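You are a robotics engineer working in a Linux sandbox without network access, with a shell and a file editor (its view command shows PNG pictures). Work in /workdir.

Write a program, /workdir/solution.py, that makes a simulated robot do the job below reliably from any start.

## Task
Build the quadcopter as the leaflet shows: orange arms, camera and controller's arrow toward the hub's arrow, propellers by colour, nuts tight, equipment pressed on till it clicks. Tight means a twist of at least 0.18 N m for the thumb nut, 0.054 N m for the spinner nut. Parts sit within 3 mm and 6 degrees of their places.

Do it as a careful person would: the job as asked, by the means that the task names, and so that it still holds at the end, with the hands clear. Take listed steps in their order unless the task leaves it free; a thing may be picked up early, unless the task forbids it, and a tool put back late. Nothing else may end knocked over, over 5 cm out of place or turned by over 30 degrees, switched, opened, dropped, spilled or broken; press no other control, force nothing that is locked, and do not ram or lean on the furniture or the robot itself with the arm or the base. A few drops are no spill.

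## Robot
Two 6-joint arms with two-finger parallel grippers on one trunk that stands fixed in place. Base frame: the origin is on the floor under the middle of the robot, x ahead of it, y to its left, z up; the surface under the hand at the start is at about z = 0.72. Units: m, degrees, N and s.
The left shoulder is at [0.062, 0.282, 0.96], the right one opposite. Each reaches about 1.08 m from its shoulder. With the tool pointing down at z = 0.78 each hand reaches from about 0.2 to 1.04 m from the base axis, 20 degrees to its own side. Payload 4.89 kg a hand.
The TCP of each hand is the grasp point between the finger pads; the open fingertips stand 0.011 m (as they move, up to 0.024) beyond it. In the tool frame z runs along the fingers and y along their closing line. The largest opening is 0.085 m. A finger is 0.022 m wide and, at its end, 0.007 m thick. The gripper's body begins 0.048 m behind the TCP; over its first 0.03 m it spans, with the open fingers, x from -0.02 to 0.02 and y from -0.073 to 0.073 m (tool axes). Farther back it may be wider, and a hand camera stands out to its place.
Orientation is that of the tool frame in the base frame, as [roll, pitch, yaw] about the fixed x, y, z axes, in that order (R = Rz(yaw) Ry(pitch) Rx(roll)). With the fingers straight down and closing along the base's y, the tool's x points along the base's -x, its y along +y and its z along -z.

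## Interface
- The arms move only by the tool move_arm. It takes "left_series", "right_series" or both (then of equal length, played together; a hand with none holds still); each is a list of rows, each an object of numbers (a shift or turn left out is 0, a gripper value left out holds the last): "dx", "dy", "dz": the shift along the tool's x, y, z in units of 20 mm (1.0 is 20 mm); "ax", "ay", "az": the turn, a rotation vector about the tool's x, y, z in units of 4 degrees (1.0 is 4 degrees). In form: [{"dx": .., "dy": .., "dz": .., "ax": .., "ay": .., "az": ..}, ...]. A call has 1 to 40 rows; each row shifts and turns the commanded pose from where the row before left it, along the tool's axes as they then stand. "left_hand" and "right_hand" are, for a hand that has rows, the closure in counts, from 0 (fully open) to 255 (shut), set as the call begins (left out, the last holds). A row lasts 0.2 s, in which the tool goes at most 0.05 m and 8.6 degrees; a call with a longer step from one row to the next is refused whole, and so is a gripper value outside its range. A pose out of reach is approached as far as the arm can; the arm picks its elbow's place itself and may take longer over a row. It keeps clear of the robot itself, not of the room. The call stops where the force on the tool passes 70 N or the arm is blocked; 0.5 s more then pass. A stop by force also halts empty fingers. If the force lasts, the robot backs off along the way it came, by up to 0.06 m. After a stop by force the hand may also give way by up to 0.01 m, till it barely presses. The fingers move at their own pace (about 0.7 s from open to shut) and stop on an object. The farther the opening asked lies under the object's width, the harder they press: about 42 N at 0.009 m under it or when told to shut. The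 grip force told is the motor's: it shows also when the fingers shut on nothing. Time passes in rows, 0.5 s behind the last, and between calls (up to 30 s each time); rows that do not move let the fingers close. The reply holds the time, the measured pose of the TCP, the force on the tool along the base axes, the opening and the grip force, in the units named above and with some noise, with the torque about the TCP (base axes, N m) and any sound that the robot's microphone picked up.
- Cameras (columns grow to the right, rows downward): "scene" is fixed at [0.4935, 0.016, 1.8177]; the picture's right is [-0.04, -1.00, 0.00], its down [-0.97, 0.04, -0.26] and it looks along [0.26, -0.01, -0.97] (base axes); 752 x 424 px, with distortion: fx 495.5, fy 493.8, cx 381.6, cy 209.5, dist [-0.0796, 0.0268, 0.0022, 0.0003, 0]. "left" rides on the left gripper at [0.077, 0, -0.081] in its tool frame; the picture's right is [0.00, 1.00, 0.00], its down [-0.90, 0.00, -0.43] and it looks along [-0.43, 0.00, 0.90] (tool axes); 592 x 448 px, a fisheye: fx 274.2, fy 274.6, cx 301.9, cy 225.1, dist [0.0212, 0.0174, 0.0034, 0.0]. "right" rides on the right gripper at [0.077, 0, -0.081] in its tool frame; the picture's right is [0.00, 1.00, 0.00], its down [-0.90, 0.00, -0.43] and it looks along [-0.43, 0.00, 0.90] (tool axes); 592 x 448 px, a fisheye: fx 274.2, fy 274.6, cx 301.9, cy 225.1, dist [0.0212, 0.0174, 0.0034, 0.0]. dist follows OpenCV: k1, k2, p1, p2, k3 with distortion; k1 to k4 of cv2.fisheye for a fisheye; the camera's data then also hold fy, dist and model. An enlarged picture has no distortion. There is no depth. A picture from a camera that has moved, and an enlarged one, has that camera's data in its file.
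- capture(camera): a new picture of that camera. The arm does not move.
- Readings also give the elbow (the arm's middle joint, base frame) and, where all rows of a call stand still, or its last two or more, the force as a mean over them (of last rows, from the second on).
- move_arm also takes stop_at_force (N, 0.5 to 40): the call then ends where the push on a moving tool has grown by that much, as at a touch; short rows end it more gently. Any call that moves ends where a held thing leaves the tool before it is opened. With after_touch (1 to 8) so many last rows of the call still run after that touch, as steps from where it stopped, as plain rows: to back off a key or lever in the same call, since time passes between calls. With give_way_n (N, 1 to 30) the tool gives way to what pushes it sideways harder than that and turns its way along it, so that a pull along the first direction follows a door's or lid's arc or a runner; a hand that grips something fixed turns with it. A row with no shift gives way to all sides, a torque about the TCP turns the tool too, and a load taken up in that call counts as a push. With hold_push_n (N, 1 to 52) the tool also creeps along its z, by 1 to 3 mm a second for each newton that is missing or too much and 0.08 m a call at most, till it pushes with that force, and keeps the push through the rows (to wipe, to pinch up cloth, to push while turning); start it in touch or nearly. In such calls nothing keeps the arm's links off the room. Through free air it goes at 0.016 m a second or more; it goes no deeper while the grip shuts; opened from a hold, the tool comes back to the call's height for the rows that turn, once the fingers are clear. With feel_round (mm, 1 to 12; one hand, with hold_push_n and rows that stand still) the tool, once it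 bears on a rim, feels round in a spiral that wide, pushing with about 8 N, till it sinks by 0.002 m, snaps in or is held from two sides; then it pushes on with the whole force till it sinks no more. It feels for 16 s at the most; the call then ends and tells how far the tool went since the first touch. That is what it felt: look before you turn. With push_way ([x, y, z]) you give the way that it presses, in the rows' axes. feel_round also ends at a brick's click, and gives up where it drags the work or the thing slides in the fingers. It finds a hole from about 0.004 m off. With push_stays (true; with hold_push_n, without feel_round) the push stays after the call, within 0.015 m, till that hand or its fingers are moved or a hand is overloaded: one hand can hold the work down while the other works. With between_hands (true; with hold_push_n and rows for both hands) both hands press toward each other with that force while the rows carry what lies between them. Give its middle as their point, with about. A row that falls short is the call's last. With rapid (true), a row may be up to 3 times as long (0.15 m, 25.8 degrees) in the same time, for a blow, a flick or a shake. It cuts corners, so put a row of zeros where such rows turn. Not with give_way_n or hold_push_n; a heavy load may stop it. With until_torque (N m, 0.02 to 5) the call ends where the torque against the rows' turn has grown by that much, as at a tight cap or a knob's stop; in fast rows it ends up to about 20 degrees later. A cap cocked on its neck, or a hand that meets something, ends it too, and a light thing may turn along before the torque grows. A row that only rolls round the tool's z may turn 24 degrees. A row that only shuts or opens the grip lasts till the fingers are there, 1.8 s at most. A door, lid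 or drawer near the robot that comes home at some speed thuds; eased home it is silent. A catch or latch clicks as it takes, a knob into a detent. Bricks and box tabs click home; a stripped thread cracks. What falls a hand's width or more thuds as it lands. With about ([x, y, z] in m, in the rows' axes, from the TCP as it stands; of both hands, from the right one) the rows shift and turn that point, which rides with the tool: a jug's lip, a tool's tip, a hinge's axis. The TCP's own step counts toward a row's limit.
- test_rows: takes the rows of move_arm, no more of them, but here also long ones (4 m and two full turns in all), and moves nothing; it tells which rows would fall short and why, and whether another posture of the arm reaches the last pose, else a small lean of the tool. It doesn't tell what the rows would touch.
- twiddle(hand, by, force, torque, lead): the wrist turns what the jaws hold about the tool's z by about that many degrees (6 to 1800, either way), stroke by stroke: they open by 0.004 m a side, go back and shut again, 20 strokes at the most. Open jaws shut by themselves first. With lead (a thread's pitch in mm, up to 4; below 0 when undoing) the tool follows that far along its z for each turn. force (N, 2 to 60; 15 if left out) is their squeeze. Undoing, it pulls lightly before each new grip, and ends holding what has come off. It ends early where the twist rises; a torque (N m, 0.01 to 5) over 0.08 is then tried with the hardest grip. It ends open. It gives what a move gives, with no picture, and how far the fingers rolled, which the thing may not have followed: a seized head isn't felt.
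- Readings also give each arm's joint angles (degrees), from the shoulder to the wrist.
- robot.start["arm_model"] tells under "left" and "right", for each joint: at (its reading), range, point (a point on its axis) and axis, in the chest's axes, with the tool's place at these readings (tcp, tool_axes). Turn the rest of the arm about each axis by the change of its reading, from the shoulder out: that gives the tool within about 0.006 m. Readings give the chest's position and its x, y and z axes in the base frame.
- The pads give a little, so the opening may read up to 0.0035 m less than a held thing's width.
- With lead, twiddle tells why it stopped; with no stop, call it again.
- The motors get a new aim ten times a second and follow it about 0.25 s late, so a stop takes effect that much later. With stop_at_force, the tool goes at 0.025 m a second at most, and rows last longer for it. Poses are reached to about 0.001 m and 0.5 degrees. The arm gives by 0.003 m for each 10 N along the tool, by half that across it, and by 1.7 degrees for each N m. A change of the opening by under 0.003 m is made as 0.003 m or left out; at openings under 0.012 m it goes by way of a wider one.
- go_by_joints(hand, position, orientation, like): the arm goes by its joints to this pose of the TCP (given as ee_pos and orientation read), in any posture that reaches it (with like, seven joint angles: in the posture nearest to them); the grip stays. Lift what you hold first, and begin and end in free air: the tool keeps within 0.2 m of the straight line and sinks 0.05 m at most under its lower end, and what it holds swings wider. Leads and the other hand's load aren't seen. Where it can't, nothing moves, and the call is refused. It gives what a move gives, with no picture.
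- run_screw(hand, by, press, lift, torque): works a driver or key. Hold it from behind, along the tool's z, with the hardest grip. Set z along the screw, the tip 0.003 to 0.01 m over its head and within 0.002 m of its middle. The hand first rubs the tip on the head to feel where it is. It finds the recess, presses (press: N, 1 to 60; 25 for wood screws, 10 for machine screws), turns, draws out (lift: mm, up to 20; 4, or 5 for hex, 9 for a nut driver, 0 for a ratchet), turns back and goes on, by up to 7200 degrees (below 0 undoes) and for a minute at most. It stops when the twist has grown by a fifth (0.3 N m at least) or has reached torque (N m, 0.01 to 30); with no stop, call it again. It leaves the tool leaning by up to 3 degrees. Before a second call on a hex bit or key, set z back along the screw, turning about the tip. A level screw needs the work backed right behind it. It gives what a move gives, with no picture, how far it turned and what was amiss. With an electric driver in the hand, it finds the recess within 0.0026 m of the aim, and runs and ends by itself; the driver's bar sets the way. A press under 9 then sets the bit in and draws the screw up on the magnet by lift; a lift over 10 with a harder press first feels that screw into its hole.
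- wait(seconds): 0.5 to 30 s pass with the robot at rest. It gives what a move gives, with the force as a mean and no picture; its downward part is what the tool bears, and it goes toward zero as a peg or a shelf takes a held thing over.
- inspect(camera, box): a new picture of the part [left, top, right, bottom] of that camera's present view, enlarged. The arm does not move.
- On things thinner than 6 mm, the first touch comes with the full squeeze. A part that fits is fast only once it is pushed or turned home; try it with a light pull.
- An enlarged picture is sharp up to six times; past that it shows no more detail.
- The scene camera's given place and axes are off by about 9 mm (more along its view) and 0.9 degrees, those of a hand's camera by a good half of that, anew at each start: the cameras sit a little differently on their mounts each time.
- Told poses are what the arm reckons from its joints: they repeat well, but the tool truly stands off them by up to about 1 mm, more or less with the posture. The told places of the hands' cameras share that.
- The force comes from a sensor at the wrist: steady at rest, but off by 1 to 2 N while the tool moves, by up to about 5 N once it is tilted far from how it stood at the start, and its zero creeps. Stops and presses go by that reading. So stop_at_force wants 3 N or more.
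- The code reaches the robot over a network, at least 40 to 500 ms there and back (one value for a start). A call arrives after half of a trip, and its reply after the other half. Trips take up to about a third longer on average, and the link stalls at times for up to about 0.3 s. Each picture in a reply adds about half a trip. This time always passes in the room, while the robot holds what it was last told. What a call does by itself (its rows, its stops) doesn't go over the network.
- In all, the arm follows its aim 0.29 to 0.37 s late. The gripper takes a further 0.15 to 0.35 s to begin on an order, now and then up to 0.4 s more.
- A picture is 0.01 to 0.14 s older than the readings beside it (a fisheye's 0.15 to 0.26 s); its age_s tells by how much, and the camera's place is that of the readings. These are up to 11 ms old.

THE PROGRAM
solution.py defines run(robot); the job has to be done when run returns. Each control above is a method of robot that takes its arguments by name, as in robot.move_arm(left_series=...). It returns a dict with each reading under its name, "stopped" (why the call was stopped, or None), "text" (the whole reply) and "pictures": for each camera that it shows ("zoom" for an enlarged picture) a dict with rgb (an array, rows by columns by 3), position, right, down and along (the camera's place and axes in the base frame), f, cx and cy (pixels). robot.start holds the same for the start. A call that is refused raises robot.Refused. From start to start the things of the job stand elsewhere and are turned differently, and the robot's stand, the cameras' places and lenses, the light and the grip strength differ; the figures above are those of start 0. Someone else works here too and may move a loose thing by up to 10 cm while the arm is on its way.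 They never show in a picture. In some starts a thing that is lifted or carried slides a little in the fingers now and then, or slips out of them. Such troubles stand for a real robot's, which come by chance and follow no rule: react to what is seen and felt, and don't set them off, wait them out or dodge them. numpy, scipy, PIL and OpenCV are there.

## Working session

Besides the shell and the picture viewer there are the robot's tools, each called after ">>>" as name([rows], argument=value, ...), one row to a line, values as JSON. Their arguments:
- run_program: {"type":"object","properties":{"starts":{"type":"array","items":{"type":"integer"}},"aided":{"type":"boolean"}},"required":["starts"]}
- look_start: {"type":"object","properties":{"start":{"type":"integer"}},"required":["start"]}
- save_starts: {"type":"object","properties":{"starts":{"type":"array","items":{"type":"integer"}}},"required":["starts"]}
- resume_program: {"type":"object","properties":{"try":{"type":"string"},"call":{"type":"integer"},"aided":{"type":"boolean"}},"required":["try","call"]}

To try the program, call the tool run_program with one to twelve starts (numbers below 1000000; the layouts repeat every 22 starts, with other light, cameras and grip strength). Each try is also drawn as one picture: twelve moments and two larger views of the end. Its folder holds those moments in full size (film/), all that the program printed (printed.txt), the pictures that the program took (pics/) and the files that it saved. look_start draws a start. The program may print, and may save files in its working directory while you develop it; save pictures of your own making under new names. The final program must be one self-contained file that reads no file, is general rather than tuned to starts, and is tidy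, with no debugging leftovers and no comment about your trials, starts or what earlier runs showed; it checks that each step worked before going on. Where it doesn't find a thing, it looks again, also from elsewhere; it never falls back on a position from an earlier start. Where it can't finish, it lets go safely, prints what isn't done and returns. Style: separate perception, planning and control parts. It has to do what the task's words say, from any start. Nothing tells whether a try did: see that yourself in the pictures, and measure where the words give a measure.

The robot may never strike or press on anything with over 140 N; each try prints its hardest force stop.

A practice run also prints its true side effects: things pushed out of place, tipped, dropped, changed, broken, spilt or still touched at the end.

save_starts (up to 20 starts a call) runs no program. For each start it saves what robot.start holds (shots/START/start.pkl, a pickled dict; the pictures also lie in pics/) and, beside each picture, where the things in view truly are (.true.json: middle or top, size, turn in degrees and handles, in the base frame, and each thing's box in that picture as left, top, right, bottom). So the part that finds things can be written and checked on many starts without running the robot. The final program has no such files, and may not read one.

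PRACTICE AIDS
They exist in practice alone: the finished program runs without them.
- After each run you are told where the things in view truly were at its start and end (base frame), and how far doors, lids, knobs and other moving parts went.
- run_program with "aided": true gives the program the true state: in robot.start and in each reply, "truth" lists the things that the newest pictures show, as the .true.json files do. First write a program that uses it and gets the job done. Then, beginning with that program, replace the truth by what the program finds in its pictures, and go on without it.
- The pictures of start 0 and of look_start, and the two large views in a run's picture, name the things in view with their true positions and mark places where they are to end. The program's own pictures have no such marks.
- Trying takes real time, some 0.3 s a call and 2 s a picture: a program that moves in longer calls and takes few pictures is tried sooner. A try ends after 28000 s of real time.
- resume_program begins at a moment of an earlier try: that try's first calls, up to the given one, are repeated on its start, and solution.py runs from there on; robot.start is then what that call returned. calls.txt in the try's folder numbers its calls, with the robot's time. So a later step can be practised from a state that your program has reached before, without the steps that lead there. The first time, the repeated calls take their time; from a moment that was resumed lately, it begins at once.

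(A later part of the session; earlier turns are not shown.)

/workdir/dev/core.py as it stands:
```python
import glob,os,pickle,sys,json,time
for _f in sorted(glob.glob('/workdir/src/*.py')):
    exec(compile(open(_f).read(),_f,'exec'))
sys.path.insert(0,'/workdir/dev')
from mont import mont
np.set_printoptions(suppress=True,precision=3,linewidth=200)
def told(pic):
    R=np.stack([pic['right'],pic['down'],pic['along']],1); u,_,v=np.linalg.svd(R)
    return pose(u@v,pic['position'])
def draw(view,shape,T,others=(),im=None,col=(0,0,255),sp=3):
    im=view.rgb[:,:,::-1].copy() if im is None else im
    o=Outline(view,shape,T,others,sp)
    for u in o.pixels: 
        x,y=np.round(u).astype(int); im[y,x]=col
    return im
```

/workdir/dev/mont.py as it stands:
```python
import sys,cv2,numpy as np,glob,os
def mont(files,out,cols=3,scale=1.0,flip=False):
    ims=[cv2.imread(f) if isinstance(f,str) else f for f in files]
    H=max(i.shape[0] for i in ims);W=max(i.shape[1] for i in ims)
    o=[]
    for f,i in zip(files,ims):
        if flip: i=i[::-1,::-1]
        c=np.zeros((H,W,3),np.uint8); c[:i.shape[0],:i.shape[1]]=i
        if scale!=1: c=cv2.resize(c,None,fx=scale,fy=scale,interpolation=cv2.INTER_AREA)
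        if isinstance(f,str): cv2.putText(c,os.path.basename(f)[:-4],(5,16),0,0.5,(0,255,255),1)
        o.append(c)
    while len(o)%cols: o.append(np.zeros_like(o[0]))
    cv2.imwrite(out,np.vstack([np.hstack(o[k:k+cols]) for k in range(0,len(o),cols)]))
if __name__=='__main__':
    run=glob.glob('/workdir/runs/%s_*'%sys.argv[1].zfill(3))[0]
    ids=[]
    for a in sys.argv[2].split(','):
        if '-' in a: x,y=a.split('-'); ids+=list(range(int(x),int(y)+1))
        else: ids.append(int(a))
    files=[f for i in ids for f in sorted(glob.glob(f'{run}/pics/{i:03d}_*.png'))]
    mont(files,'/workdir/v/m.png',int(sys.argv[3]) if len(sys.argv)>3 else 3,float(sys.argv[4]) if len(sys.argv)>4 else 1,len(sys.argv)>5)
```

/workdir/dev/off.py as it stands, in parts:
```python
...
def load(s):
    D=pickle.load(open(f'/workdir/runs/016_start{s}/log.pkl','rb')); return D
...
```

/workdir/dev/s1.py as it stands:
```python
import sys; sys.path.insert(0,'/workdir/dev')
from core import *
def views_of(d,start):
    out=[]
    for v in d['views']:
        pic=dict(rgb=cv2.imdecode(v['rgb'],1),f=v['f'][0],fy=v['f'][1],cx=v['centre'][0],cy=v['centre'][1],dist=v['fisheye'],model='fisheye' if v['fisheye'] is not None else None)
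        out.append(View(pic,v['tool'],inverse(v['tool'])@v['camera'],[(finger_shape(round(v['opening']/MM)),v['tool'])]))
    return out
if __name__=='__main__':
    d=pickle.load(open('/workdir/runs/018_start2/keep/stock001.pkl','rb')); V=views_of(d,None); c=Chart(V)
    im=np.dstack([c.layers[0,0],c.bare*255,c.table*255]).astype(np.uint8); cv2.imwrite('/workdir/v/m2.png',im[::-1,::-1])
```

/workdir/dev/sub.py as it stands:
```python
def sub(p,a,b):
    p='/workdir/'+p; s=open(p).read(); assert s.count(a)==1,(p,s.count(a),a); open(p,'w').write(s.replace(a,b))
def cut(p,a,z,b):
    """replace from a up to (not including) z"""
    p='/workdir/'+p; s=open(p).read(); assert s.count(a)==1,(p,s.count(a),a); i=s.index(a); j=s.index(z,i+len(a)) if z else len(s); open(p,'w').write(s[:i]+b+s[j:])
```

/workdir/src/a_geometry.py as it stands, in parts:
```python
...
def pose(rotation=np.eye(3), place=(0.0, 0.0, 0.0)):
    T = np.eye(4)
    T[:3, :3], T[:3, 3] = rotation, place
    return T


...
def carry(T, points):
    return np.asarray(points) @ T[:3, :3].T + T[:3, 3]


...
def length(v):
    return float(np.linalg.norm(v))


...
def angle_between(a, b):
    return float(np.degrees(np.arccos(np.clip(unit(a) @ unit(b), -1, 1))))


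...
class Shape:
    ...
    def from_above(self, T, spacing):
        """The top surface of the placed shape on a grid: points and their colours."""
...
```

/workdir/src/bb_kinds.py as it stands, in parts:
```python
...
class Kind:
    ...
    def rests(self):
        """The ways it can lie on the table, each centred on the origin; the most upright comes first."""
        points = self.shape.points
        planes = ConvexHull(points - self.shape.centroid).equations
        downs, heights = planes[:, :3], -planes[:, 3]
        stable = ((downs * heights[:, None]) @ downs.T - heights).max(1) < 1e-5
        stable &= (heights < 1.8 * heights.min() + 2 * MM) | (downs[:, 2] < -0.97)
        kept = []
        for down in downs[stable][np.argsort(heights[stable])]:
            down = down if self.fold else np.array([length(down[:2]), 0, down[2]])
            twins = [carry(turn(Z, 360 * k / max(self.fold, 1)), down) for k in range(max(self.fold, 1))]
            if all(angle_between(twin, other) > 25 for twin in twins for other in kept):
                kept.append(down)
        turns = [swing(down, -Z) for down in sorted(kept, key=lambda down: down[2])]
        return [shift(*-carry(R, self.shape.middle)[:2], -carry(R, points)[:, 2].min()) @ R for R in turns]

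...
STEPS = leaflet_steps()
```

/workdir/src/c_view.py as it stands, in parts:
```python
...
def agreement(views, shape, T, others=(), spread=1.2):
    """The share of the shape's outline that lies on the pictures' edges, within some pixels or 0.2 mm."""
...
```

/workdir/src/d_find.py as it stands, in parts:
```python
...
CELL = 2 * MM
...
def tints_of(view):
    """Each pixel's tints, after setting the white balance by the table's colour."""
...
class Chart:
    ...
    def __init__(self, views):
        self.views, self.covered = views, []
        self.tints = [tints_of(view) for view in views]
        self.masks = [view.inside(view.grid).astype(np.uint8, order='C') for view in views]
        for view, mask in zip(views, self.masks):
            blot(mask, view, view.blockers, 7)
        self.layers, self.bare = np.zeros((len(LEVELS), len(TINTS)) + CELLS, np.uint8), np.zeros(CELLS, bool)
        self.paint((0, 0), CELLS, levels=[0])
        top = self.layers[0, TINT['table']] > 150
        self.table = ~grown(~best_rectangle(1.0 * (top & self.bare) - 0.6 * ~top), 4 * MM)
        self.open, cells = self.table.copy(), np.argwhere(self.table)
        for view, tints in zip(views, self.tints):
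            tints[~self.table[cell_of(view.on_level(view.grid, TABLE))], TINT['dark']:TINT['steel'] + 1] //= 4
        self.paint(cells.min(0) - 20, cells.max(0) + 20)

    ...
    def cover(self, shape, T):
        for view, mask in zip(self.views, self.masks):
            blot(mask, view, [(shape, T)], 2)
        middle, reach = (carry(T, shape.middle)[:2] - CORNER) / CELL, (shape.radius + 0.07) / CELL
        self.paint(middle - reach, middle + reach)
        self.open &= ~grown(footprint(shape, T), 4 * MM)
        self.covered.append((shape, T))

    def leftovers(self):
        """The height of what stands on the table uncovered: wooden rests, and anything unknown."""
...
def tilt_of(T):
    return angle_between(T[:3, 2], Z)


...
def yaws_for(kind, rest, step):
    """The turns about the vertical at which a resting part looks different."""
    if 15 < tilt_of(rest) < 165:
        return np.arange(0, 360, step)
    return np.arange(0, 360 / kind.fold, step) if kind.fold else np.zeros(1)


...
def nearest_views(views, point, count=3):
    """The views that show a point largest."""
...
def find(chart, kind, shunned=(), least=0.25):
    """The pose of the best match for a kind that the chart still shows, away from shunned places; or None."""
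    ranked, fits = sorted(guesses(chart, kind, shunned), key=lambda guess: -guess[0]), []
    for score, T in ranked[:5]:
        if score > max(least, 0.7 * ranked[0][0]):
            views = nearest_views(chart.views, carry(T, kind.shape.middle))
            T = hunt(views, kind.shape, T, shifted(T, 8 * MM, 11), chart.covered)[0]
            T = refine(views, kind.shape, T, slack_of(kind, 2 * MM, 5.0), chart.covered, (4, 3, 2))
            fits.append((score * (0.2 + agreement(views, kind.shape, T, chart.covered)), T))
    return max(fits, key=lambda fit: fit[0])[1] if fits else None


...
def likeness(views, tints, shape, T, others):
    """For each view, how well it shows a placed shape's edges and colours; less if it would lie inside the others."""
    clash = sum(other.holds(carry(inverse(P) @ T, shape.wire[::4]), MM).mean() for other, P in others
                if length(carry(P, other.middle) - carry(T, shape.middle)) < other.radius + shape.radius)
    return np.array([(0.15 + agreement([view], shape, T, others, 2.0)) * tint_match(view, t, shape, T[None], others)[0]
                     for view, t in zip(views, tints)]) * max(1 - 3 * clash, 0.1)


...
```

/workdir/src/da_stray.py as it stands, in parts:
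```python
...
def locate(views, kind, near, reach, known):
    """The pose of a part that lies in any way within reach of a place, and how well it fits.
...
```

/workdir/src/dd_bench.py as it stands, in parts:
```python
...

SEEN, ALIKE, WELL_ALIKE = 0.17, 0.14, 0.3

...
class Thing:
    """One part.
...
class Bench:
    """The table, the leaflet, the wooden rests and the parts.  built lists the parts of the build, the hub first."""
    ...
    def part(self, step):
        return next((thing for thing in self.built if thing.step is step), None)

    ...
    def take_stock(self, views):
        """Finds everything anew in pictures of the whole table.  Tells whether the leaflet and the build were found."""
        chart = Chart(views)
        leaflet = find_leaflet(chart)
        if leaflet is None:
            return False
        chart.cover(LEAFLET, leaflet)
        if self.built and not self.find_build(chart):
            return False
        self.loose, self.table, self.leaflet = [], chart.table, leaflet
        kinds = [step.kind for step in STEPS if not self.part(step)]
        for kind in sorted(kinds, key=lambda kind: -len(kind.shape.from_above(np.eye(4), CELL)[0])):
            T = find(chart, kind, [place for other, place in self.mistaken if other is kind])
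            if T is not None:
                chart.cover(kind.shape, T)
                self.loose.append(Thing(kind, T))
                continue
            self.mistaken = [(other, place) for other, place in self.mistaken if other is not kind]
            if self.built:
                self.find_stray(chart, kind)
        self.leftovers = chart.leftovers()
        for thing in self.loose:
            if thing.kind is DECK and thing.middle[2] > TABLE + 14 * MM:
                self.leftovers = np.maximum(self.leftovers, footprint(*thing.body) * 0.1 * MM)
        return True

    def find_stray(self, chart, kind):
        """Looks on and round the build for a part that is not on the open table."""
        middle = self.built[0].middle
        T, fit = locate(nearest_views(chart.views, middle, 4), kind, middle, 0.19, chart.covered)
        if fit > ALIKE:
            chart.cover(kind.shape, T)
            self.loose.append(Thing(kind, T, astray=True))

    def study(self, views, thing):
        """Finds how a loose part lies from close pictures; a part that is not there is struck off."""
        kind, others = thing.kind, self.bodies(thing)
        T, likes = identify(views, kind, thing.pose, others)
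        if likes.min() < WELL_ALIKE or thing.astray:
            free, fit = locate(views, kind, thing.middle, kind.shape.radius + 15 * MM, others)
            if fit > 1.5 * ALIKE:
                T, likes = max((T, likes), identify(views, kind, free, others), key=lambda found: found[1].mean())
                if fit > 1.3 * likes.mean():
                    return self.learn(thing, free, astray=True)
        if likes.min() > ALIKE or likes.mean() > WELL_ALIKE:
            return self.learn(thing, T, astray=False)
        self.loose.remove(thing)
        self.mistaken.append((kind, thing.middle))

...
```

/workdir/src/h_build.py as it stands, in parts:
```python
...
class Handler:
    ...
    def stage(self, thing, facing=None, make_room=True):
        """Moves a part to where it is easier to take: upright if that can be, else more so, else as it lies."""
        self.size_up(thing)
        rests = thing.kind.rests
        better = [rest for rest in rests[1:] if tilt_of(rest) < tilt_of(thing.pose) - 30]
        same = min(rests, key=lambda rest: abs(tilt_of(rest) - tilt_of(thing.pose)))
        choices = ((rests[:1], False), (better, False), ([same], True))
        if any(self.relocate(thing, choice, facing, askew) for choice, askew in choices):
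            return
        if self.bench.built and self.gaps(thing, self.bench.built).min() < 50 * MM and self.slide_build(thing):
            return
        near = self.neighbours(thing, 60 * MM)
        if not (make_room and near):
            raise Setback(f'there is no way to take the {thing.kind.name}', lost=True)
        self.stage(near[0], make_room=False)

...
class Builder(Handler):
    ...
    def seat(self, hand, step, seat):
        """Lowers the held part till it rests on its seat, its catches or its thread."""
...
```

View /workdir/v/m.png

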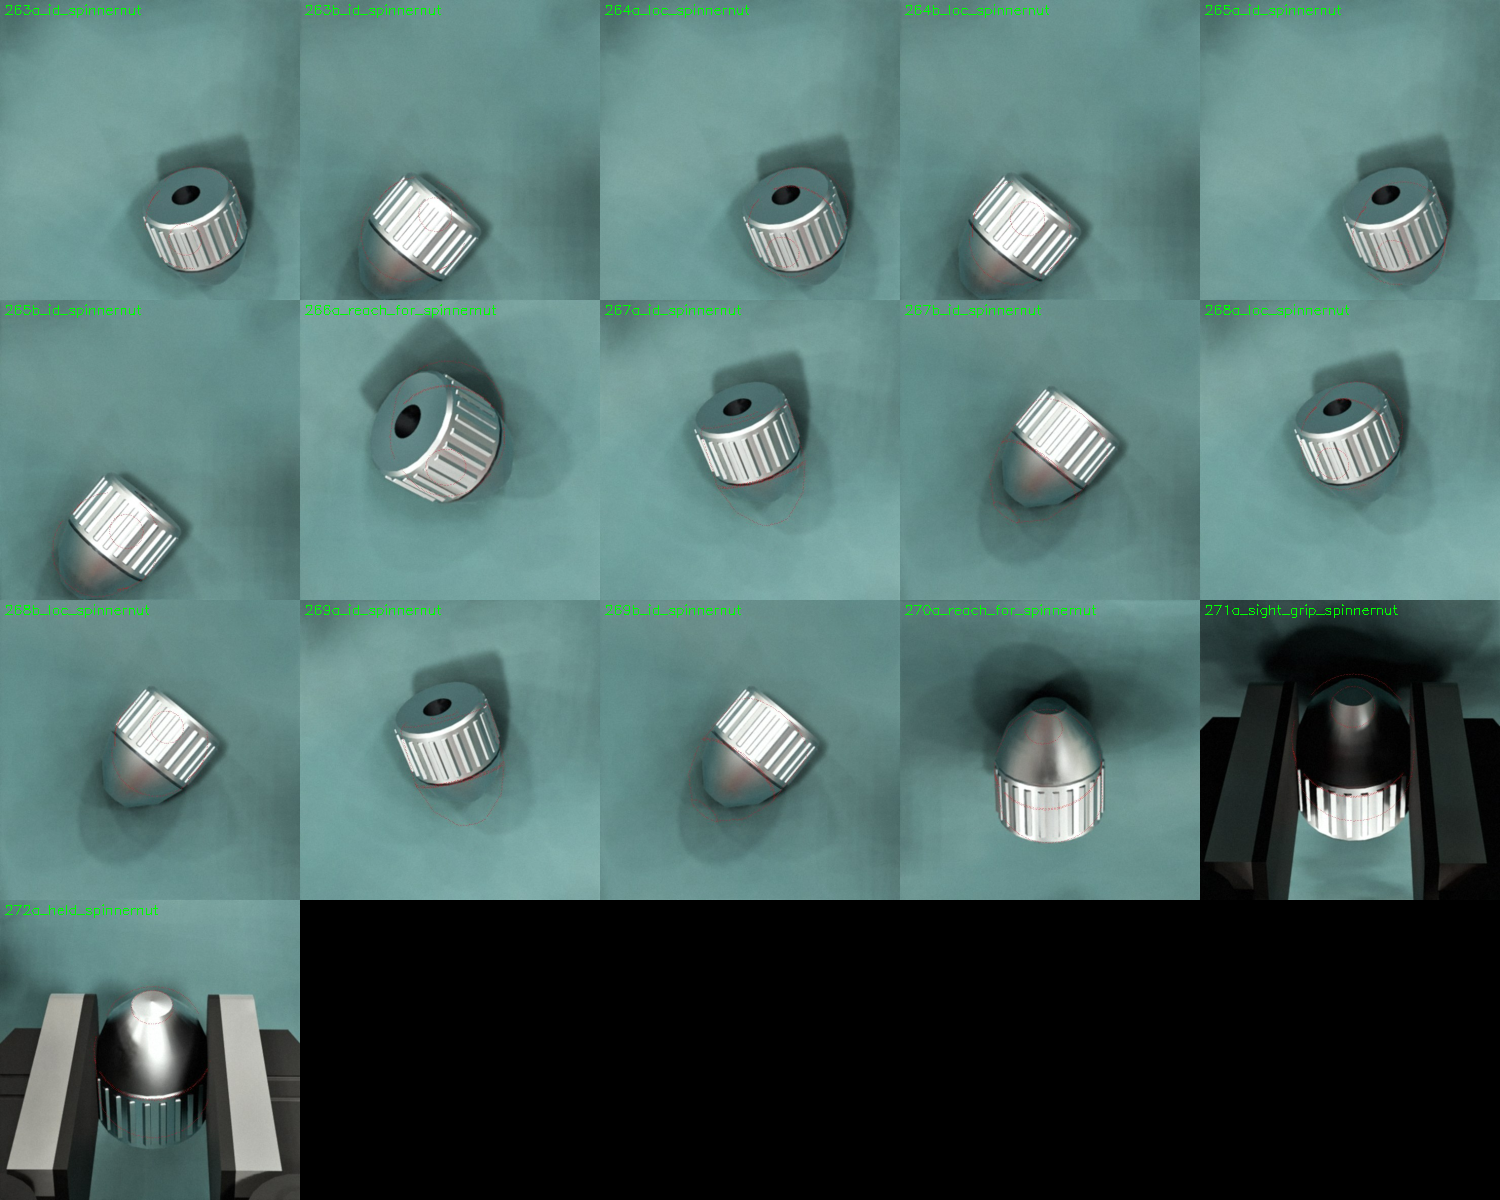

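```bash
cd /workdir/dev; python3 - <<'E'
from core import *
for k in {s.kind.name:s.kind for s in STEPS}.values():
    pts=k.shape.points-k.shape.centroid; H=ConvexHull(pts); pl=H.equations; d,h=pl[:,:3],-pl[:,3]
    c=d@d.T; m=((h-c*h[:,None]+1e-6)/np.sqrt(np.maximum(1-c**2,1e-12))).min(1)
    out={}
    for i in np.nonzero(m>0)[0]:
        key=(round(angle_between(d[i],-Z)/3)*3,round(h[i]*1000)); out[key]=max(out.get(key,0),round(m[i]*1000,1))
    print(k.name,sorted(out.items()))
E
```

```text
hub [((0, 13), np.float64(29.7)), ((153, 31), np.float64(4.9)), ((153, 32), np.float64(5.0)), ((180, 34), np.float64(1.8))]
orange arm [((12, 23), np.float64(1.7)), ((90, 13), np.float64(1.9)), ((90, 81), np.float64(1.9)), ((159, 32), np.float64(2.4))]
black arm [((12, 23), np.float64(1.7)), ((90, 13), np.float64(1.9)), ((90, 81), np.float64(1.9)), ((159, 32), np.float64(2.4))]
top deck [((0, 2), np.float64(48.0)), ((90, 48), np.float64(1.8)), ((90, 100), np.float64(1.8)), ((90, 110), np.float64(1.8)), ((177, 9), np.float64(7.4))]
thumb nut [((0, 6), np.float64(13.0)), ((90, 13), np.float64(1.5)), ((180, 6), np.float64(3.6))]
camera [((0, 11), np.float64(6.0)), ((30, 13), np.float64(0.3)), ((45, 15), np.float64(0.5)), ((90, 11), np.float64(9.6)), ((90, 18), np.float64(4.4)), ((135, 15), np.float64(0.4)), ((180, 11), np.float64(5.8))]
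battery [((0, 12), np.float64(14.3)), ((90, 15), np.float64(2.8)), ((90, 28), np.float64(9.3)), ((180, 10), np.float64(7.4))]
controller [((0, 7), np.float64(13.2)), ((90, 14), np.float64(6.3)), ((180, 8), np.float64(2.2))]
canopy [((0, 13), np.float64(21.9)), ((90, 22), np.float64(6.7)), ((90, 43), np.float64(6.7)), ((138, 20), np.float64(0.7)), ((180, 15), np.float64(3.5))]
mast [((0, 32), np.float64(10.3)), ((84, 14), np.float64(1.6)), ((180, 20), np.float64(13.0))]
green propeller [((0, 6), np.float64(7.4)), ((54, 9), np.float64(0.1)), ((72, 9), np.float64(2.7)), ((90, 9), np.float64(0.3)), ((90, 64), np.float64(0.3)), ((111, 9), np.float64(2.0)), ((180, 5), np.float64(2.9))]
white propeller [((0, 6), np.float64(7.4)), ((54, 9), np.float64(0.1)), ((72, 9), np.float64(2.7)), ((90, 9), np.float64(0.3)), ((90, 64), np.float64(0.3)), ((111, 9), np.float64(2.0)), ((180, 5), np.float64(2.9))]
spinner nut [((0, 9), np.float64(2.9)), ((90, 9), np.float64(1.0)), ((108, 9), np.float64(0.3)), ((180, 13), np.float64(3.0))]
```

```bash
cd /workdir; cat dev/sub.py; cat dev/t4.py | head -90
```

```text
def sub(p,a,b):
    p='/workdir/'+p; s=open(p).read(); assert s.count(a)==1,(p,s.count(a),a); open(p,'w').write(s.replace(a,b))
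def cut(p,a,z,b):
    """replace from a up to (not including) z"""
    p='/workdir/'+p; s=open(p).read(); assert s.count(a)==1,(p,s.count(a),a); i=s.index(a); j=s.index(z,i+len(a)) if z else len(s); open(p,'w').write(s[:i]+b+s[j:])
"""offline control-flow test: fake robot, perception stubbed"""
import core
from off import *
F=pickle.load(open('/workdir/dev/found16.pkl','rb')); KN={s.kind.name:s.kind for s in STEPS}
def ev(T): return '(%.2f %.2f t%.0f)'%(T[0,3],T[1,3],tilt_of(T))
class Fake:
    class Refused(Exception): pass
    def __init__(s,start): s.start=start; s.d={k:v for k,v in start.items() if k!='pictures'}; s.t=0; s.turned=0; s.w=0
    def rep(s,text='',stopped=None): return dict(s.d,text=text,stopped=stopped)
    def move_arm(s,**k):
        for side in SIDES:
            rows=k.get(side+'_series')
            if not rows: continue
            assert len(rows)<=40; h=s.b.hands[side]; T=h.pose
            for r in rows:
                v=np.array([r.get(n,0) for n in ('dx','dy','dz','ax','ay','az')]); assert length(v[:3])*.02<=.05 and length(v[3:])*4<=8.6
                T=T@pose(Rotation.from_rotvec(v[3:]*4,degrees=True).as_matrix(),v[:3]*.02); s.t+=.2
            s.t+=.8; s.d[side+'_ee_pos']=T[:3,3]; s.d[side+'_orientation']=Rotation.from_matrix(T[:3,:3]).as_euler('xyz',degrees=True); s.d[side+'_joint angles']=np.insert(h.linkage.solve(T)[0][0],2,0)
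            if side+'_hand' in k: s.d[side+'_width']=WIDEST*(1-k[side+'_hand']/255) if k[side+'_hand']<255 else s.w
        return s.rep('heard: snap')
    def twiddle(s,**k):
        s.turned+=k['by']; s.t+=50; s.d[k['hand']+'_width']=s.nw+0.008
        if s.turned>2100: s.turned=0; return s.rep('fingers rolled: 700','rose to the torque asked for')
        return s.rep('fingers rolled: 720')
core.track=lambda v,s,T,*a,**k:(T,.6); core.track_held=lambda v,s,T,*a:(T,.6); core.hunt=lambda v,s,T,*a:(T,.6)
Hand.look_at=lambda *a:None
def study(B,views,thing):
    if thing.kind is DECK and thing.pose[2,3]>0.7205: thing.pose=shift(*thing.pose[:2,3],0.732 if thing.pose[0,3]<1.065 else 0.724)@turn(Z,bearing(thing.pose[:3,0]))
    thing.pose=shift(0,0,max(TABLE-carry(thing.pose,thing.kind.shape.points)[:,2].min(),0))@thing.pose; B.learn(thing,thing.pose,False)
Bench.study=study
ps=core.plan_steadying
def ps2(*a):
    p=ps(*a)
    if p is None and sys._getframe(1).f_code.co_name=='deck_held': print('   NO HELPER')
    return p
core.plan_steadying=ps2
class Mock(Builder):
    def survey(s): raise SystemExit
    def take(s,thing,tr):
        s.r.w=s.r.nw=tr.width; tool=tr.tool_for(thing.pose); s.cur='%s%s %s l%.0f%s'%(thing.kind.name,ev(thing.pose),tr.side[0],angle_between(tool[:3,2],-Z),' skew%d'%tr.skew if tr.skew else '')+(' tight' if tr.opening<tr.width+0.009 else ''); s.n+=1
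        if V and (tr.skew or 'tight' in s.cur or tr.goal[2,3]<.74): print('  ',s.cur,'->',ev(tr.goal))
        return super().take(thing,tr)
V='-v' in sys.argv
if __name__=='__main__':
  for st in [int(a) for a in sys.argv[1:] if a!='-v']:
    D=load(st); r=Fake(D['start']); b=r.b=Mock(r); b.r=r; b.n=0; f=F[st]; b.lost=False
    B=b.bench
    for h in b.hands.values(): b.park(h)
    B.table,B.leaflet,B.leftovers=f['table'],f['leaflet'],f['left']; B.loose=[Thing(KN[n],T) for n,T in f['things']]; t0=time.time()
    try:
        for step in STEPS:
            if not b.persist(functools.partial(b.do,step),'  step %d'%step.number,3): break
        b.persist(b.finish,'fin',2)
    except SystemExit: pass
    print(st,'site',b.site[:2,3],round(bearing(b.site[:3,0])),'built',len(B.built),'takes',b.n,'cpu %.0f sim %.0f'%(time.time()-t0,r.t),flush=True)
```

```bash
cd /workdir; awk '/DROP mast/{p=1} p' runs/023_start37/log.txt | grep -v "follow build" | cut -c1-170 | head -70; awk '/DROP spinner/{p=1} p' runs/023_start28/log.txt | grep -v "follow build" | cut -c1-170 | head -24
```

```text
 456 1235 DROP mast r 104 z 75
 457 1237 SETBACK dropped True
 457 1237 STEP 11 mast cpu 138
 483 1278    stock True missing [] cpu5
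 487 1293    identify mast #125 q0.04 at [879.6 -544.0 730.3] moved [5.3 5.4 -12.3] tr [331.2 -458.7 -45.4] y0 t83/0 cpu1
 487 1293    locate mast #126 q0.00 at [935.1 -617.6 746.8] tr [352.1 -495.1 -38.7] y0 t104/0 cpu2
 487 1293 SETBACK the mast is not where it was seen True
 487 1293 STEP 11 mast cpu 147
 512 1338    stock True missing [] cpu6
 516 1354    identify spinner nut #130 q0.44 at [916.4 -574.7 729.0] moved [0.8 -1.9 -1.9] tr - cpu1
 520 1365    identify mast #131 q0.03 at [876.1 -545.6 730.3] moved [6.9 6.9 -12.3] tr [328.9 -459.2 -45.4] y0 t83/0 cpu2
 520 1365    locate mast #132 q0.00 at [946.4 -644.3 721.6] tr [366.5 -526.6 -40.2] y0 t49/0 cpu2
 520 1365 SETBACK the mast is not where it was seen True
 520 1365 STEP 11 mast cpu 159
 545 1406    stock True missing [] cpu6
 549 1422    identify spinner nut #136 q0.42 at [916.5 -574.8 729.0] moved [-0.1 -2.3 -1.9] tr - cpu1
 553 1432    identify mast #137 q0.04 at [879.9 -543.8 730.3] moved [13.4 11.1 -12.3] tr [331.4 -458.6 -45.4] y0 t83/0 cpu1
 553 1432    locate mast #138 q0.00 at [928.1 -599.1 773.7] tr [381.7 -487.0 -20.3] y0 t125/0 cpu1
 553 1432 SETBACK the mast is not where it was seen True
 553 1432 STEP 11 mast cpu 170
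 578 1474    stock True missing [] cpu6
 582 1489    identify mast #142 q0.04 at [879.0 -542.9 730.3] moved [9.1 -10.6 -12.3] tr [330.5 -457.9 -45.4] y0 t83/0 cpu1
 582 1489    locate mast #143 q0.20 at [899.7 -626.6 746.3] tr [343.7 -499.5 -39.0] y0 t104/0 cpu2
 582 1489 SETBACK the mast is not where it was seen True
 582 1489 STEP 11 mast cpu 179
 607 1534    stock True missing [] cpu6
 611 1548    identify mast #147 q0.11 at [565.5 -99.9 720.0] moved [-14.5 3.8 -0.0] tr [-0.5 4.1 -33.0] y0 t0/0 cpu1
 611 1548    locate mast #148 q0.13 at [588.2 -53.5 728.3] tr [9.1 29.6 -42.7] y0 t72/0 cpu2
 611 1548 SETBACK the mast is not where it was seen True
 611 1548 STEP 11 mast cpu 189
 636 1588    stock True missing [] cpu6
 640 1604    identify spinner nut #152 q0.41 at [916.2 -574.6 729.0] moved [0.9 -3.7 -1.9] tr - cpu1
 644 1615    identify mast #153 q0.05 at [880.8 -545.0 730.3] moved [11.6 6.1 -12.3] tr [329.6 -462.0 -45.4] y0 t83/0 cpu1
 644 1615    locate mast #154 q0.00 at [945.7 -590.4 777.9] tr [386.3 -498.0 -23.4] y0 t149/0 cpu2
 644 1615 SETBACK the mast is not where it was seen True
 644 1615 STEP 11 mast cpu 201
 669 1656    stock True missing [] cpu7
 673 1671    identify mast #158 q0.12 at [561.1 -99.5 720.0] moved [-14.7 11.5 -0.0] tr [-4.9 4.5 -33.0] y0 t0/0 cpu1
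 673 1671    locate mast #159 q0.16 at [583.3 -59.3 730.7] tr [6.9 23.5 -37.4] y0 t65/0 cpu2
 673 1671 SETBACK the mast is not where it was seen True
 673 1671 STEP 11 mast cpu 211
 698 1711    stock True missing [] cpu6
 702 1727    identify spinner nut #163 q0.46 at [916.4 -574.8 729.0] moved [-0.8 -3.8 -1.9] tr - cpu1
 706 1736    identify mast #164 q0.05 at [878.4 -547.7 730.3] moved [11.1 3.0 -12.3] tr [331.2 -461.2 -45.4] y0 t83/0 cpu1
 706 1736    locate mast #165 q0.00 at [950.2 -611.9 737.5] tr [397.1 -485.8 -37.9] y0 t82/0 cpu1
 706 1736 SETBACK the mast is not where it was seen True
 706 1736 STEP 11 mast cpu 222
 731 1776    stock True missing [] cpu6
 735 1792    identify spinner nut #169 q0.44 at [916.3 -574.8 729.0] moved [-0.2 -4.0 -1.9] tr - cpu1
 739 1802    identify mast #170 q0.04 at [877.5 -545.0 730.3] moved [14.4 3.6 -12.3] tr [325.7 -462.5 -45.4] y0 t83/0 cpu1
 739 1802    locate mast #171 q0.00 at [967.9 -582.6 720.4] tr [384.0 -480.4 -39.9] y0 t44/0 cpu2
 739 1802 SETBACK the mast is not where it was seen True
 742 1814 END cpu 234 mem 382 MB
 783 2418 DROP spinner nut r 125 z 105
 784 2420 SETBACK dropped True
 784 2420 STEP 18 spinner nut cpu 228
 810 2463    stock True missing [] cpu5
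 814 2476    identify spinner nut #223 q0.06 at [590.2 -148.7 720.0] moved [-5.8 -10.8 -0.0] tr - cpu2
 814 2476    locate spinner nut #224 q0.00 at [628.6 -97.7 744.8] tr - cpu2
 814 2476 SETBACK the spinner nut is not where it was seen True
 814 2476 STEP 18 spinner nut cpu 237
 839 2519    stock True missing [] cpu5
 843 2532    identify spinner nut #228 q0.06 at [599.0 -163.6 720.0] moved [-6.9 -13.2 -0.0] tr - cpu2
 843 2532    locate spinner nut #229 q0.00 at [639.5 -137.0 780.5] tr - cpu2
 843 2532 SETBACK the spinner nut is not where it was seen True
 843 2532 STEP 18 spinner nut cpu 246
 868 2576    stock True missing [] cpu6
 872 2591    identify spinner nut #233 q0.48 at [758.5 -401.2 729.0] moved [-2.1 4.0 -1.9] tr - cpu2
 872 2591   TAKE spinner nut right [2.1 0.0 11.2] lean 30/60 skew 0 open 34 to [650.0 -180.0 720.0] t0
 874 2601    reach_for spinnernut #234 q0.47 [0.1 -0.1 0.0] [-0.0 -0.0 0.1] tr -
 877 2609    shut 17.9 F [-0.7 2.0 -1.0]
 878 2609    sight_grip spinnernut #235 q0.56 [0.2 0.0 0.0] [-0.1 -0.1 0.3] tr -
 881 2617    held #236 q0.48 [0.0 0.1 0.0] [0.0 1.6 -2.1] tr - 
 884 2624    lower from [-0.7 0.1 9.7] to [0.5 -0.6 -0.7] touch F [2.2 2.4 2.4]
 890 2638    identify spinner nut #237 q0.41 at [650.5 -180.7 720.0] moved [0.5 -0.7 0.0] tr - cpu2
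 890 2638   TAKE spinner nut right [0.0 0.0 2.0] lean 0/0 skew 0 open 34 to [510.2 -50.3 782.4] t0
 892 2644    reach_for spinnernut #238 q0.57 [-0.1 0.1 -0.0] [-0.0 -0.0 3.1] tr -
```

```bash
cd /workdir/dev; cat s2.py | head -50; cat t5.py | head -40; ls ../runs/023_start37/keep ../runs/023_start28/keep | grep stock | tr '\n' ' '
```

```text
"""python s2.py RUN_start NNN: chart + finds + views of a stock"""
from s1 import *
KN={s.kind.name:s.kind for s in STEPS}
d=pickle.load(open(f'/workdir/runs/{sys.argv[1]}/keep/stock{sys.argv[2]}.pkl','rb')); V=views_of(d,None); c=Chart(V)
cols=np.array([COLOURS[n[0]] for n in TINTS.values()],float); L=np.float32(c.layers[2]); im=np.einsum('kij,kc->ijc',L,cols)/L.sum(0)[...,None].clip(1); im=np.uint8(im[...,::-1]*np.where(c.table,1,.5)[...,None]).copy()
for n,T in d['loose']+d['built']:
    cs=cv2.findContours(np.uint8(footprint(KN[n].shape,T)),cv2.RETR_EXTERNAL,cv2.CHAIN_APPROX_NONE)[0]; cv2.drawContours(im,cs,-1,(255,0,255),1)
im=cv2.resize(im[::-1,::-1],None,fx=1.2,fy=1.2)
vs=[cv2.resize(v.rgb[:,:,::-1],(320,242)) for v in V]
sel=[int(a) for a in sys.argv[3:]] or [0,3,4,5,8,9]
cv2.imwrite('/workdir/v/m.png',np.vstack([im,np.vstack([np.hstack([vs[k] for k in sel[i:i+3]]) for i in range(0,len(sel),3)])]))
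print([(n,np.round(T[:2,3],2).tolist()) for n,T in d['loose']])
"""offline: strays on the table round the build"""
from p2 import *
import collections
rng=np.random.default_rng(1); st=int(sys.argv[1]); res=collections.Counter()
for trial in range(int(sys.argv[2])):
    k=int(rng.choice([1,3,5,6,7,8,9,10,11,12,15,16,19])); b=setup(st); B=b.bench
    d=pickle.load(open(f'/workdir/runs/021_start{st}/keep/state{k-1:02d}.pkl','rb')); th=lambda L:[Thing(KN[n],T,None if j is None else STEPS[j],*e) for n,T,j,*e in L]
    B.table=np.unpackbits(d['table']).reshape(CELLS)>0; B.leaflet,B.leftovers,B.built,B.loose,b.site=d['leaflet'],np.float32(d['left']),th(d['built']),th(d['loose']),d['site']
    kind=STEPS[k].kind; t=b.choose(kind); J=joined(B.built)
    for _ in range(1000):
        rests=[r for r in kind.rests if tilt_of(r)<120 and (kind not in (CANOPY,DECK,GREEN_PROPELLER,WHITE_PROPELLER) or tilt_of(r)<15)]
        T=shift(*(B.built[0].pose[:2,3]+rng.uniform(-.11,.11,2)),TABLE)@turn(Z,rng.uniform(0,360))@rests[rng.integers(len(rests))]
        if not J.holds(carry(inverse(B.built[0].pose)@T,kind.shape.wire),-MM).any() and not kind.shape.holds(carry(inverse(T)@B.built[0].pose,J.wire),-MM).any(): break
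    else: continue
    t.pose=T; n=[]; f=b.slide_build
    def sl(x):
        a=B.built[0].pose[:2,3].copy(); ok=f(x); n.append((B.built[0].pose[:2,3]-a).round(2).tolist() if ok else 'no'); return ok
    b.slide_build=sl; b.r.w=.018; t0=time.time()
    try: b.do(STEPS[k]); out='ok'
    except Setback as e: out=str(e)
    res[out,bool(n)]+=1; print(k,kind.name,'r%.0f t%.0f'%(1000*length(t.middle[:2]*0+carry(T,kind.shape.middle)[:2]-d['built'][0][1][:2,3]),tilt_of(T)),n,out,'takes',b.n,'%.0fs'%(time.time()-t0),flush=True)
print(res)
stock001.pkl stock002.pkl stock030.pkl stock094.pkl stock103.pkl stock222.pkl stock227.pkl stock232.pkl stock001.pkl stock002.pkl stock031.pkl stock064.pkl stock124.pkl stock129.pkl stock135.pkl stock141.pkl stock146.pkl stock151.pkl stock157.pkl stock162.pkl stock168.pkl 
```

```bash
cd /workdir/dev; cat s1.py | head -30; cat > t11.py <<'E'
"""likeness of the loose things of stocks in their survey views"""
from s1 import *
KN={s.kind.name:s.kind for s in STEPS}
for f in sys.argv[1:]:
    d=pickle.load(open(f'/workdir/runs/{f.split("/")[0]}/keep/stock{f.split("/")[1]}.pkl','rb')); V=views_of(d,None); TT={id(v):tints_of(v) for v in V}
    al=[(KN[n].shape,T) for n,T in d['built']+d['loose']]; out=[]
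    for k,(n,T) in enumerate(d['loose']):
        kind=KN[n]; vs=nearest_views(V,carry(T,kind.shape.middle)); others=[b for b in al if b[1] is not T]
        out.append('%s%.2f'%(n[:3],likeness(vs,[TT[id(v)] for v in vs],kind.shape,T,others).mean()))
    print(f,' '.join(out),flush=True)
E
python3 t11.py 023_start37/{002,031,064,124,129,135,141,146,151,157} 023_start28/{002,030,094,103,222,227,232} 023_start29/{002,089,105} 022_start{3,4,14,16,17,19}/002
```

```text
import sys; sys.path.insert(0,'/workdir/dev')
from core import *
def views_of(d,start):
    out=[]
    for v in d['views']:
        pic=dict(rgb=cv2.imdecode(v['rgb'],1),f=v['f'][0],fy=v['f'][1],cx=v['centre'][0],cy=v['centre'][1],dist=v['fisheye'],model='fisheye' if v['fisheye'] is not None else None)
        out.append(View(pic,v['tool'],inverse(v['tool'])@v['camera'],[(finger_shape(round(v['opening']/MM)),v['tool'])]))
    return out
if __name__=='__main__':
    d=pickle.load(open('/workdir/runs/018_start2/keep/stock001.pkl','rb')); V=views_of(d,None); c=Chart(V)
    im=np.dstack([c.layers[0,0],c.bare*255,c.table*255]).astype(np.uint8); cv2.imwrite('/workdir/v/m2.png',im[::-1,::-1])
023_start37/002 top0.66 hub0.50 can0.70 ora0.59 bla0.48 ora0.61 bla0.46 gre0.71 gre0.72 whi0.77 whi0.69 bat0.67 con0.66 mas0.55 thu0.53 cam0.58 spi0.39 spi0.49 spi0.47 spi0.27
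023_start37/031 top0.64 can0.71 ora0.59 bla0.47 gre0.75 gre0.69 whi0.77 whi0.76 bat0.65 con0.58 mas0.54 thu0.56 cam0.61 spi0.53 spi0.42 spi0.41 spi0.35
023_start37/064 can0.70 gre0.77 gre0.71 whi0.78 whi0.77 bat0.68 con0.65 mas0.62 thu0.64 cam0.63 spi0.38 spi0.57 spi0.40 spi0.37
023_start37/124 gre0.69 gre0.71 whi0.75 whi0.69 mas0.04 spi0.41 spi0.40 spi0.37 spi0.11
023_start37/129 gre0.77 gre0.70 whi0.77 whi0.75 mas0.03 spi0.42 spi0.41 spi0.38 spi0.37
023_start37/135 gre0.76 gre0.70 whi0.79 whi0.78 mas0.04 spi0.37 spi0.47 spi0.40 spi0.30
023_start37/141 gre0.70 gre0.73 whi0.72 whi0.75 mas0.05 spi0.46 spi0.38 spi0.35 spi0.12
023_start37/146 gre0.70 gre0.75 whi0.78 whi0.76 mas0.12 spi0.41 spi0.51 spi0.39 spi0.42
023_start37/151 gre0.77 gre0.70 whi0.78 whi0.77 mas0.04 spi0.38 spi0.45 spi0.39 spi0.28
023_start37/157 gre0.70 gre0.70 whi0.78 whi0.72 mas0.17 spi0.38 spi0.39 spi0.42 spi0.34
023_start28/002 top0.66 hub0.52 can0.72 ora0.60 bla0.43 ora0.59 bla0.44 gre0.72 gre0.74 whi0.71 whi0.79 bat0.59 con0.62 mas0.52 thu0.31 cam0.70 spi0.45 spi0.38 spi0.32 spi0.47
023_start28/030 top0.66 can0.74 bla0.44 ora0.59 bla0.42 gre0.75 gre0.74 whi0.73 whi0.80 bat0.59 con0.69 mas0.28 thu0.48 cam0.69 spi0.44 spi0.43 spi0.40 spi0.33
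023_start28/094 can0.76 gre0.77 gre0.76 whi0.73 whi0.78 bat0.60 con0.60 mas0.32 spi0.44 spi0.43 spi0.42 spi0.37
023_start28/103 can0.72 gre0.74 gre0.74 whi0.71 whi0.79 bat0.62 con0.64 mas0.31 spi0.44 spi0.47 spi0.35 spi0.33
023_start28/222 spi0.40 spi0.07
023_start28/227 spi0.46 spi0.07
023_start28/232 spi0.42 spi0.07
023_start29/002 top0.68 hub0.55 can0.70 ora0.57 bla0.48 ora0.55 bla0.42 gre0.72 gre0.68 whi0.76 whi0.78 bat0.66 con0.63 mas0.62 thu0.51 cam0.71 spi0.39 spi0.40 spi0.33 spi0.45
023_start29/089 can0.72 gre0.74 gre0.70 whi0.82 whi0.78 bat0.66 con0.54 mas0.60 cam0.67 spi0.38 spi0.41 spi0.33 spi0.46
023_start29/105 can0.59 gre0.75 gre0.70 whi0.77 whi0.80 bat0.66 con0.52 mas0.59 spi0.42 spi0.42 spi0.36 spi0.45
022_start3/002 top0.68 hub0.49 can0.53 ora0.56 bla0.50 ora0.55 bla0.48 gre0.70 gre0.58 whi0.71 whi0.66 bat0.63 con0.63 mas0.44 thu0.47 cam0.53 spi0.37 spi0.47 spi0.35 spi0.38
022_start4/002 top0.69 hub0.48 can0.66 ora0.56 bla0.45 ora0.56 bla0.45 gre0.65 gre0.64 whi0.68 whi0.61 bat0.57 con0.56 mas0.48 thu0.51 cam0.60 spi0.39 spi0.37 spi0.35 spi0.39
022_start14/002 top0.70 hub0.55 can0.71 ora0.64 bla0.48 ora0.51 bla0.52 gre0.58 gre0.59 whi0.67 whi0.62 bat0.53 con0.47 mas0.53 thu0.52 cam0.55 spi0.39 spi0.41 spi0.26 spi0.28
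022_start16/002 top0.73 hub0.50 can0.63 ora0.62 bla0.54 ora0.62 bla0.55 gre0.63 gre0.60 whi0.76 whi0.59 bat0.66 con0.54 mas0.56 thu0.53 cam0.56 spi0.46 spi0.40 spi0.34 spi0.25
022_start17/002 top0.65 hub0.53 can0.65 ora0.59 bla0.50 ora0.56 bla0.49 gre0.66 gre0.68 whi0.76 whi0.75 bat0.60 con0.65 mas0.50 thu0.53 cam0.53 spi0.43 spi0.48 spi0.40 spi0.36
022_start19/002 top0.50 hub0.26 can0.65 ora0.34 bla0.49 ora0.40 bla0.38 gre0.68 gre0.66 whi0.80 whi0.54 bat0.42 con0.35 mas0.30 thu0.31 cam0.65 spi0.29 spi0.30 spi0.27 spi0.27
```

```bash
cd /workdir/dev; cat > e1.py <<'E'
from sub import *
sub('src/bb_kinds.py','''        stable = ((downs * heights[:, None]) @ downs.T - heights).max(1) < 1e-5
        stable &= (heights < 1.8 * heights.min() + 2 * MM) | (downs[:, 2] < -0.97)
''','''        cosines = downs @ downs.T
        margins = ((heights - cosines * heights[:, None] + 1e-6) / np.sqrt(np.maximum(1 - cosines ** 2, 1e-12))).min(1)
        stable = margins > (MM if self.fold else 0)
        stable &= (heights < 1.8 * heights.min() + 2 * MM) | (downs[:, 2] < -0.97)
''')
sub('src/bb_kinds.py','angle_between(twin, other) > 25','angle_between(twin, other) > 15')
sub('src/d_find.py','''    tints = [tints_of(view) for view in views]
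    for rest in (*kind.propped, *kind.rests):
        if shape.radius < 40 * MM:
            yaws = yaws_for(kind, rest, 15)
        elif angle_between(T[2, :3], rest[2, :3]) < 30:
''','''    tints, rests = [tints_of(view) for view in views], (*kind.propped, *kind.rests)
    tips = [angle_between(T[2, :3], rest[2, :3]) for rest in rests]
    for rest, tip in zip(rests, tips):
        if shape.radius < 40 * MM:
            yaws = yaws_for(kind, rest, 15)
        elif tip <= max(min(tips), 30):
''')
sub('src/d_find.py','''    """The pose of the best match for a kind that the chart still shows, away from shunned places; or None."""''',
 '''    """The best match for a kind that the chart still shows, away from shunned places: its pose and its likeness."""''')
sub('src/d_find.py','''            fits.append((score * (0.2 + agreement(views, kind.shape, T, chart.covered)), T))
    return max(fits, key=lambda fit: fit[0])[1] if fits else None
''','''            fits.append((score * (0.2 + agreement(views, kind.shape, T, chart.covered)), T, views))
    if not fits:
        return None, 0.0
    _, T, views = max(fits, key=lambda fit: fit[0])
    tints = [chart.tints[chart.views.index(view)] for view in views]
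    return T, likeness(views, tints, kind.shape, T, chart.covered).sum() / max(len(views), 1)
''')
cut('src/dd_bench.py','''        kinds = [step.kind for step in STEPS if not self.part(step)]
''','''        self.leftovers = chart.leftovers()''','''        kinds = [step.kind for step in STEPS if not self.part(step)]
        kinds.sort(key=lambda kind: -len(kind.shape.from_above(np.eye(4), CELL)[0]))
        unclear = [kind for kind in kinds if not self.find_clear(chart, kind)]
        for kind in unclear:
            self.find_unclear(chart, kind)
''')
cut('src/dd_bench.py','''    def find_stray(self, chart, kind):''','''    def study(self''','''    def shunned(self, kind):
        return [place for other, place in self.mistaken if other is kind]

    def add(self, chart, thing):
        chart.cover(*thing.body)
        self.loose.append(thing)

    def find_clear(self, chart, kind):
        """Adds a part of a kind if the chart clearly shows one on the table.  Tells whether it does."""
        T, fit = find(chart, kind, self.shunned(kind))
        if fit > CLEAR:
            self.add(chart, Thing(kind, T))
        return fit > CLEAR

    def find_unclear(self, chart, kind):
        """Adds the best match for a kind that is left on the table, or a better one on and round the build."""
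        T, fit = find(chart, kind, self.shunned(kind))
        if T is None:
            self.mistaken = [(other, place) for other, place in self.mistaken if other is not kind]
        if self.built and fit < CLEAR:
            middle = self.built[0].middle
            free, free_fit = locate(nearest_views(chart.views, middle, 4), kind, middle, 0.19, chart.covered)
            if free_fit > max(fit, ALIKE):
                return self.add(chart, Thing(kind, free, astray=True))
        if T is not None:
            self.add(chart, Thing(kind, T))

''')
sub('src/dd_bench.py','SEEN, ALIKE, WELL_ALIKE = 0.17, 0.14, 0.3','SEEN, ALIKE, CLEAR, WELL_ALIKE = 0.17, 0.14, 0.2, 0.3')
sub('src/h_build.py','tilt_of(rest) < tilt_of(thing.pose) - 30]','tilt_of(rest) < tilt_of(thing.pose) - 15]')
E
python3 e1.py; cat > t12.py <<'E'
"""redo stocks"""
from s1 import *
import core
KN={s.kind.name:s.kind for s in STEPS}
L=core.locate
def loc(*a):
    P,q=L(*a); print('    locate',a[1].name,'%.2f'%q,(P[:3,3]*1000).round(),'t%.0f'%tilt_of(P)); return P,q
core.locate=loc
for f in sys.argv[1:]:
    d=pickle.load(open(f'/workdir/runs/{f.split("/")[0]}/keep/stock{f.split("/")[1]}.pkl','rb')); V=views_of(d,None); B=Bench()
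    B.built=[Thing(KN[n],T,STEPS[k]) for k,(n,T) in enumerate(d['built'])]; t=time.time(); B.take_stock(V)
    st=STEPS[len(B.built)]; seat=B.part(st.carrier).pose@st.seat if st.carrier else np.eye(4)
    new=['%s%s t%.0f%s'%(x.kind.name,(x.pose[:3,3]*1000).round(),tilt_of(x.pose),' astray'*x.astray) for x in B.loose if not any(n==x.kind.name and length(carry(T,x.kind.shape.middle)-x.middle)<.006 for n,T in d['loose'])]
    print(f,len(B.loose),len(d['loose']),'seat',(seat[:3,3]*1000).round(),'new:',new,'%.0fs'%(time.time()-t),flush=True)
E
python3 -c "
from core import *
print({s.kind.name:[round(tilt_of(r)) for r in s.kind.rests] for s in STEPS})"
python3 t12.py 023_start37/{002,124,129,135,141} 023_start28/{002,222,227,232}
```

```text
{'hub': [0], 'orange arm': [11, 90, 90], 'black arm': [11, 90, 90], 'top deck': [0], 'thumb nut': [0, 90, 180], 'camera': [0, 90, 90, 90, 90, 180], 'battery': [0, 89, 180], 'controller': [0, 90, 90, 90, 90, 179], 'canopy': [0, 90, 180], 'mast': [0, 83, 180], 'green propeller': [0, 71, 112, 180], 'white propeller': [0, 71, 112, 180], 'spinner nut': [0, 90, 109, 180]}
023_start37/002 20 20 seat [0. 0. 0.] new: [] 11s
    locate mast 0.62 [ 565. -104.  753.] t1
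023_start37/124 9 9 seat [ 553. -100.  754.] new: ['spinner nut[ 908. -579.  720.] t0', 'mast[ 565. -104.  753.] t1 astray'] 10s
    locate mast 0.15 [ 428. -105.  729.] t70
023_start37/129 9 9 seat [554. -99. 754.] new: ['mast[ 428. -105.  729.] t70 astray'] 10s
    locate mast 0.12 [ 427. -124.  727.] t44
023_start37/135 9 9 seat [555. -99. 753.] new: ['mast[580. -97. 720.] t0'] 10s
    locate mast 0.62 [ 566. -104.  753.] t0
023_start37/141 9 9 seat [ 553. -100.  754.] new: ['spinner nut[ 909. -581.  720.] t0', 'mast[ 566. -104.  753.] t0 astray'] 10s
023_start28/002 20 20 seat [0. 0. 0.] new: [] 9s
    locate spinner nut 0.03 [570. 102. 730.] t64
023_start28/222 2 2 seat [510. -50. 782.] new: ['spinner nut[ 579. -150.  732.] t109'] 9s
    locate spinner nut 0.05 [557. -17. 728.] t88
023_start28/227 2 2 seat [510. -50. 782.] new: [] 9s
    locate spinner nut 0.05 [557. 118. 728.] t57
023_start28/232 2 2 seat [510. -50. 782.] new: [] 9s
```

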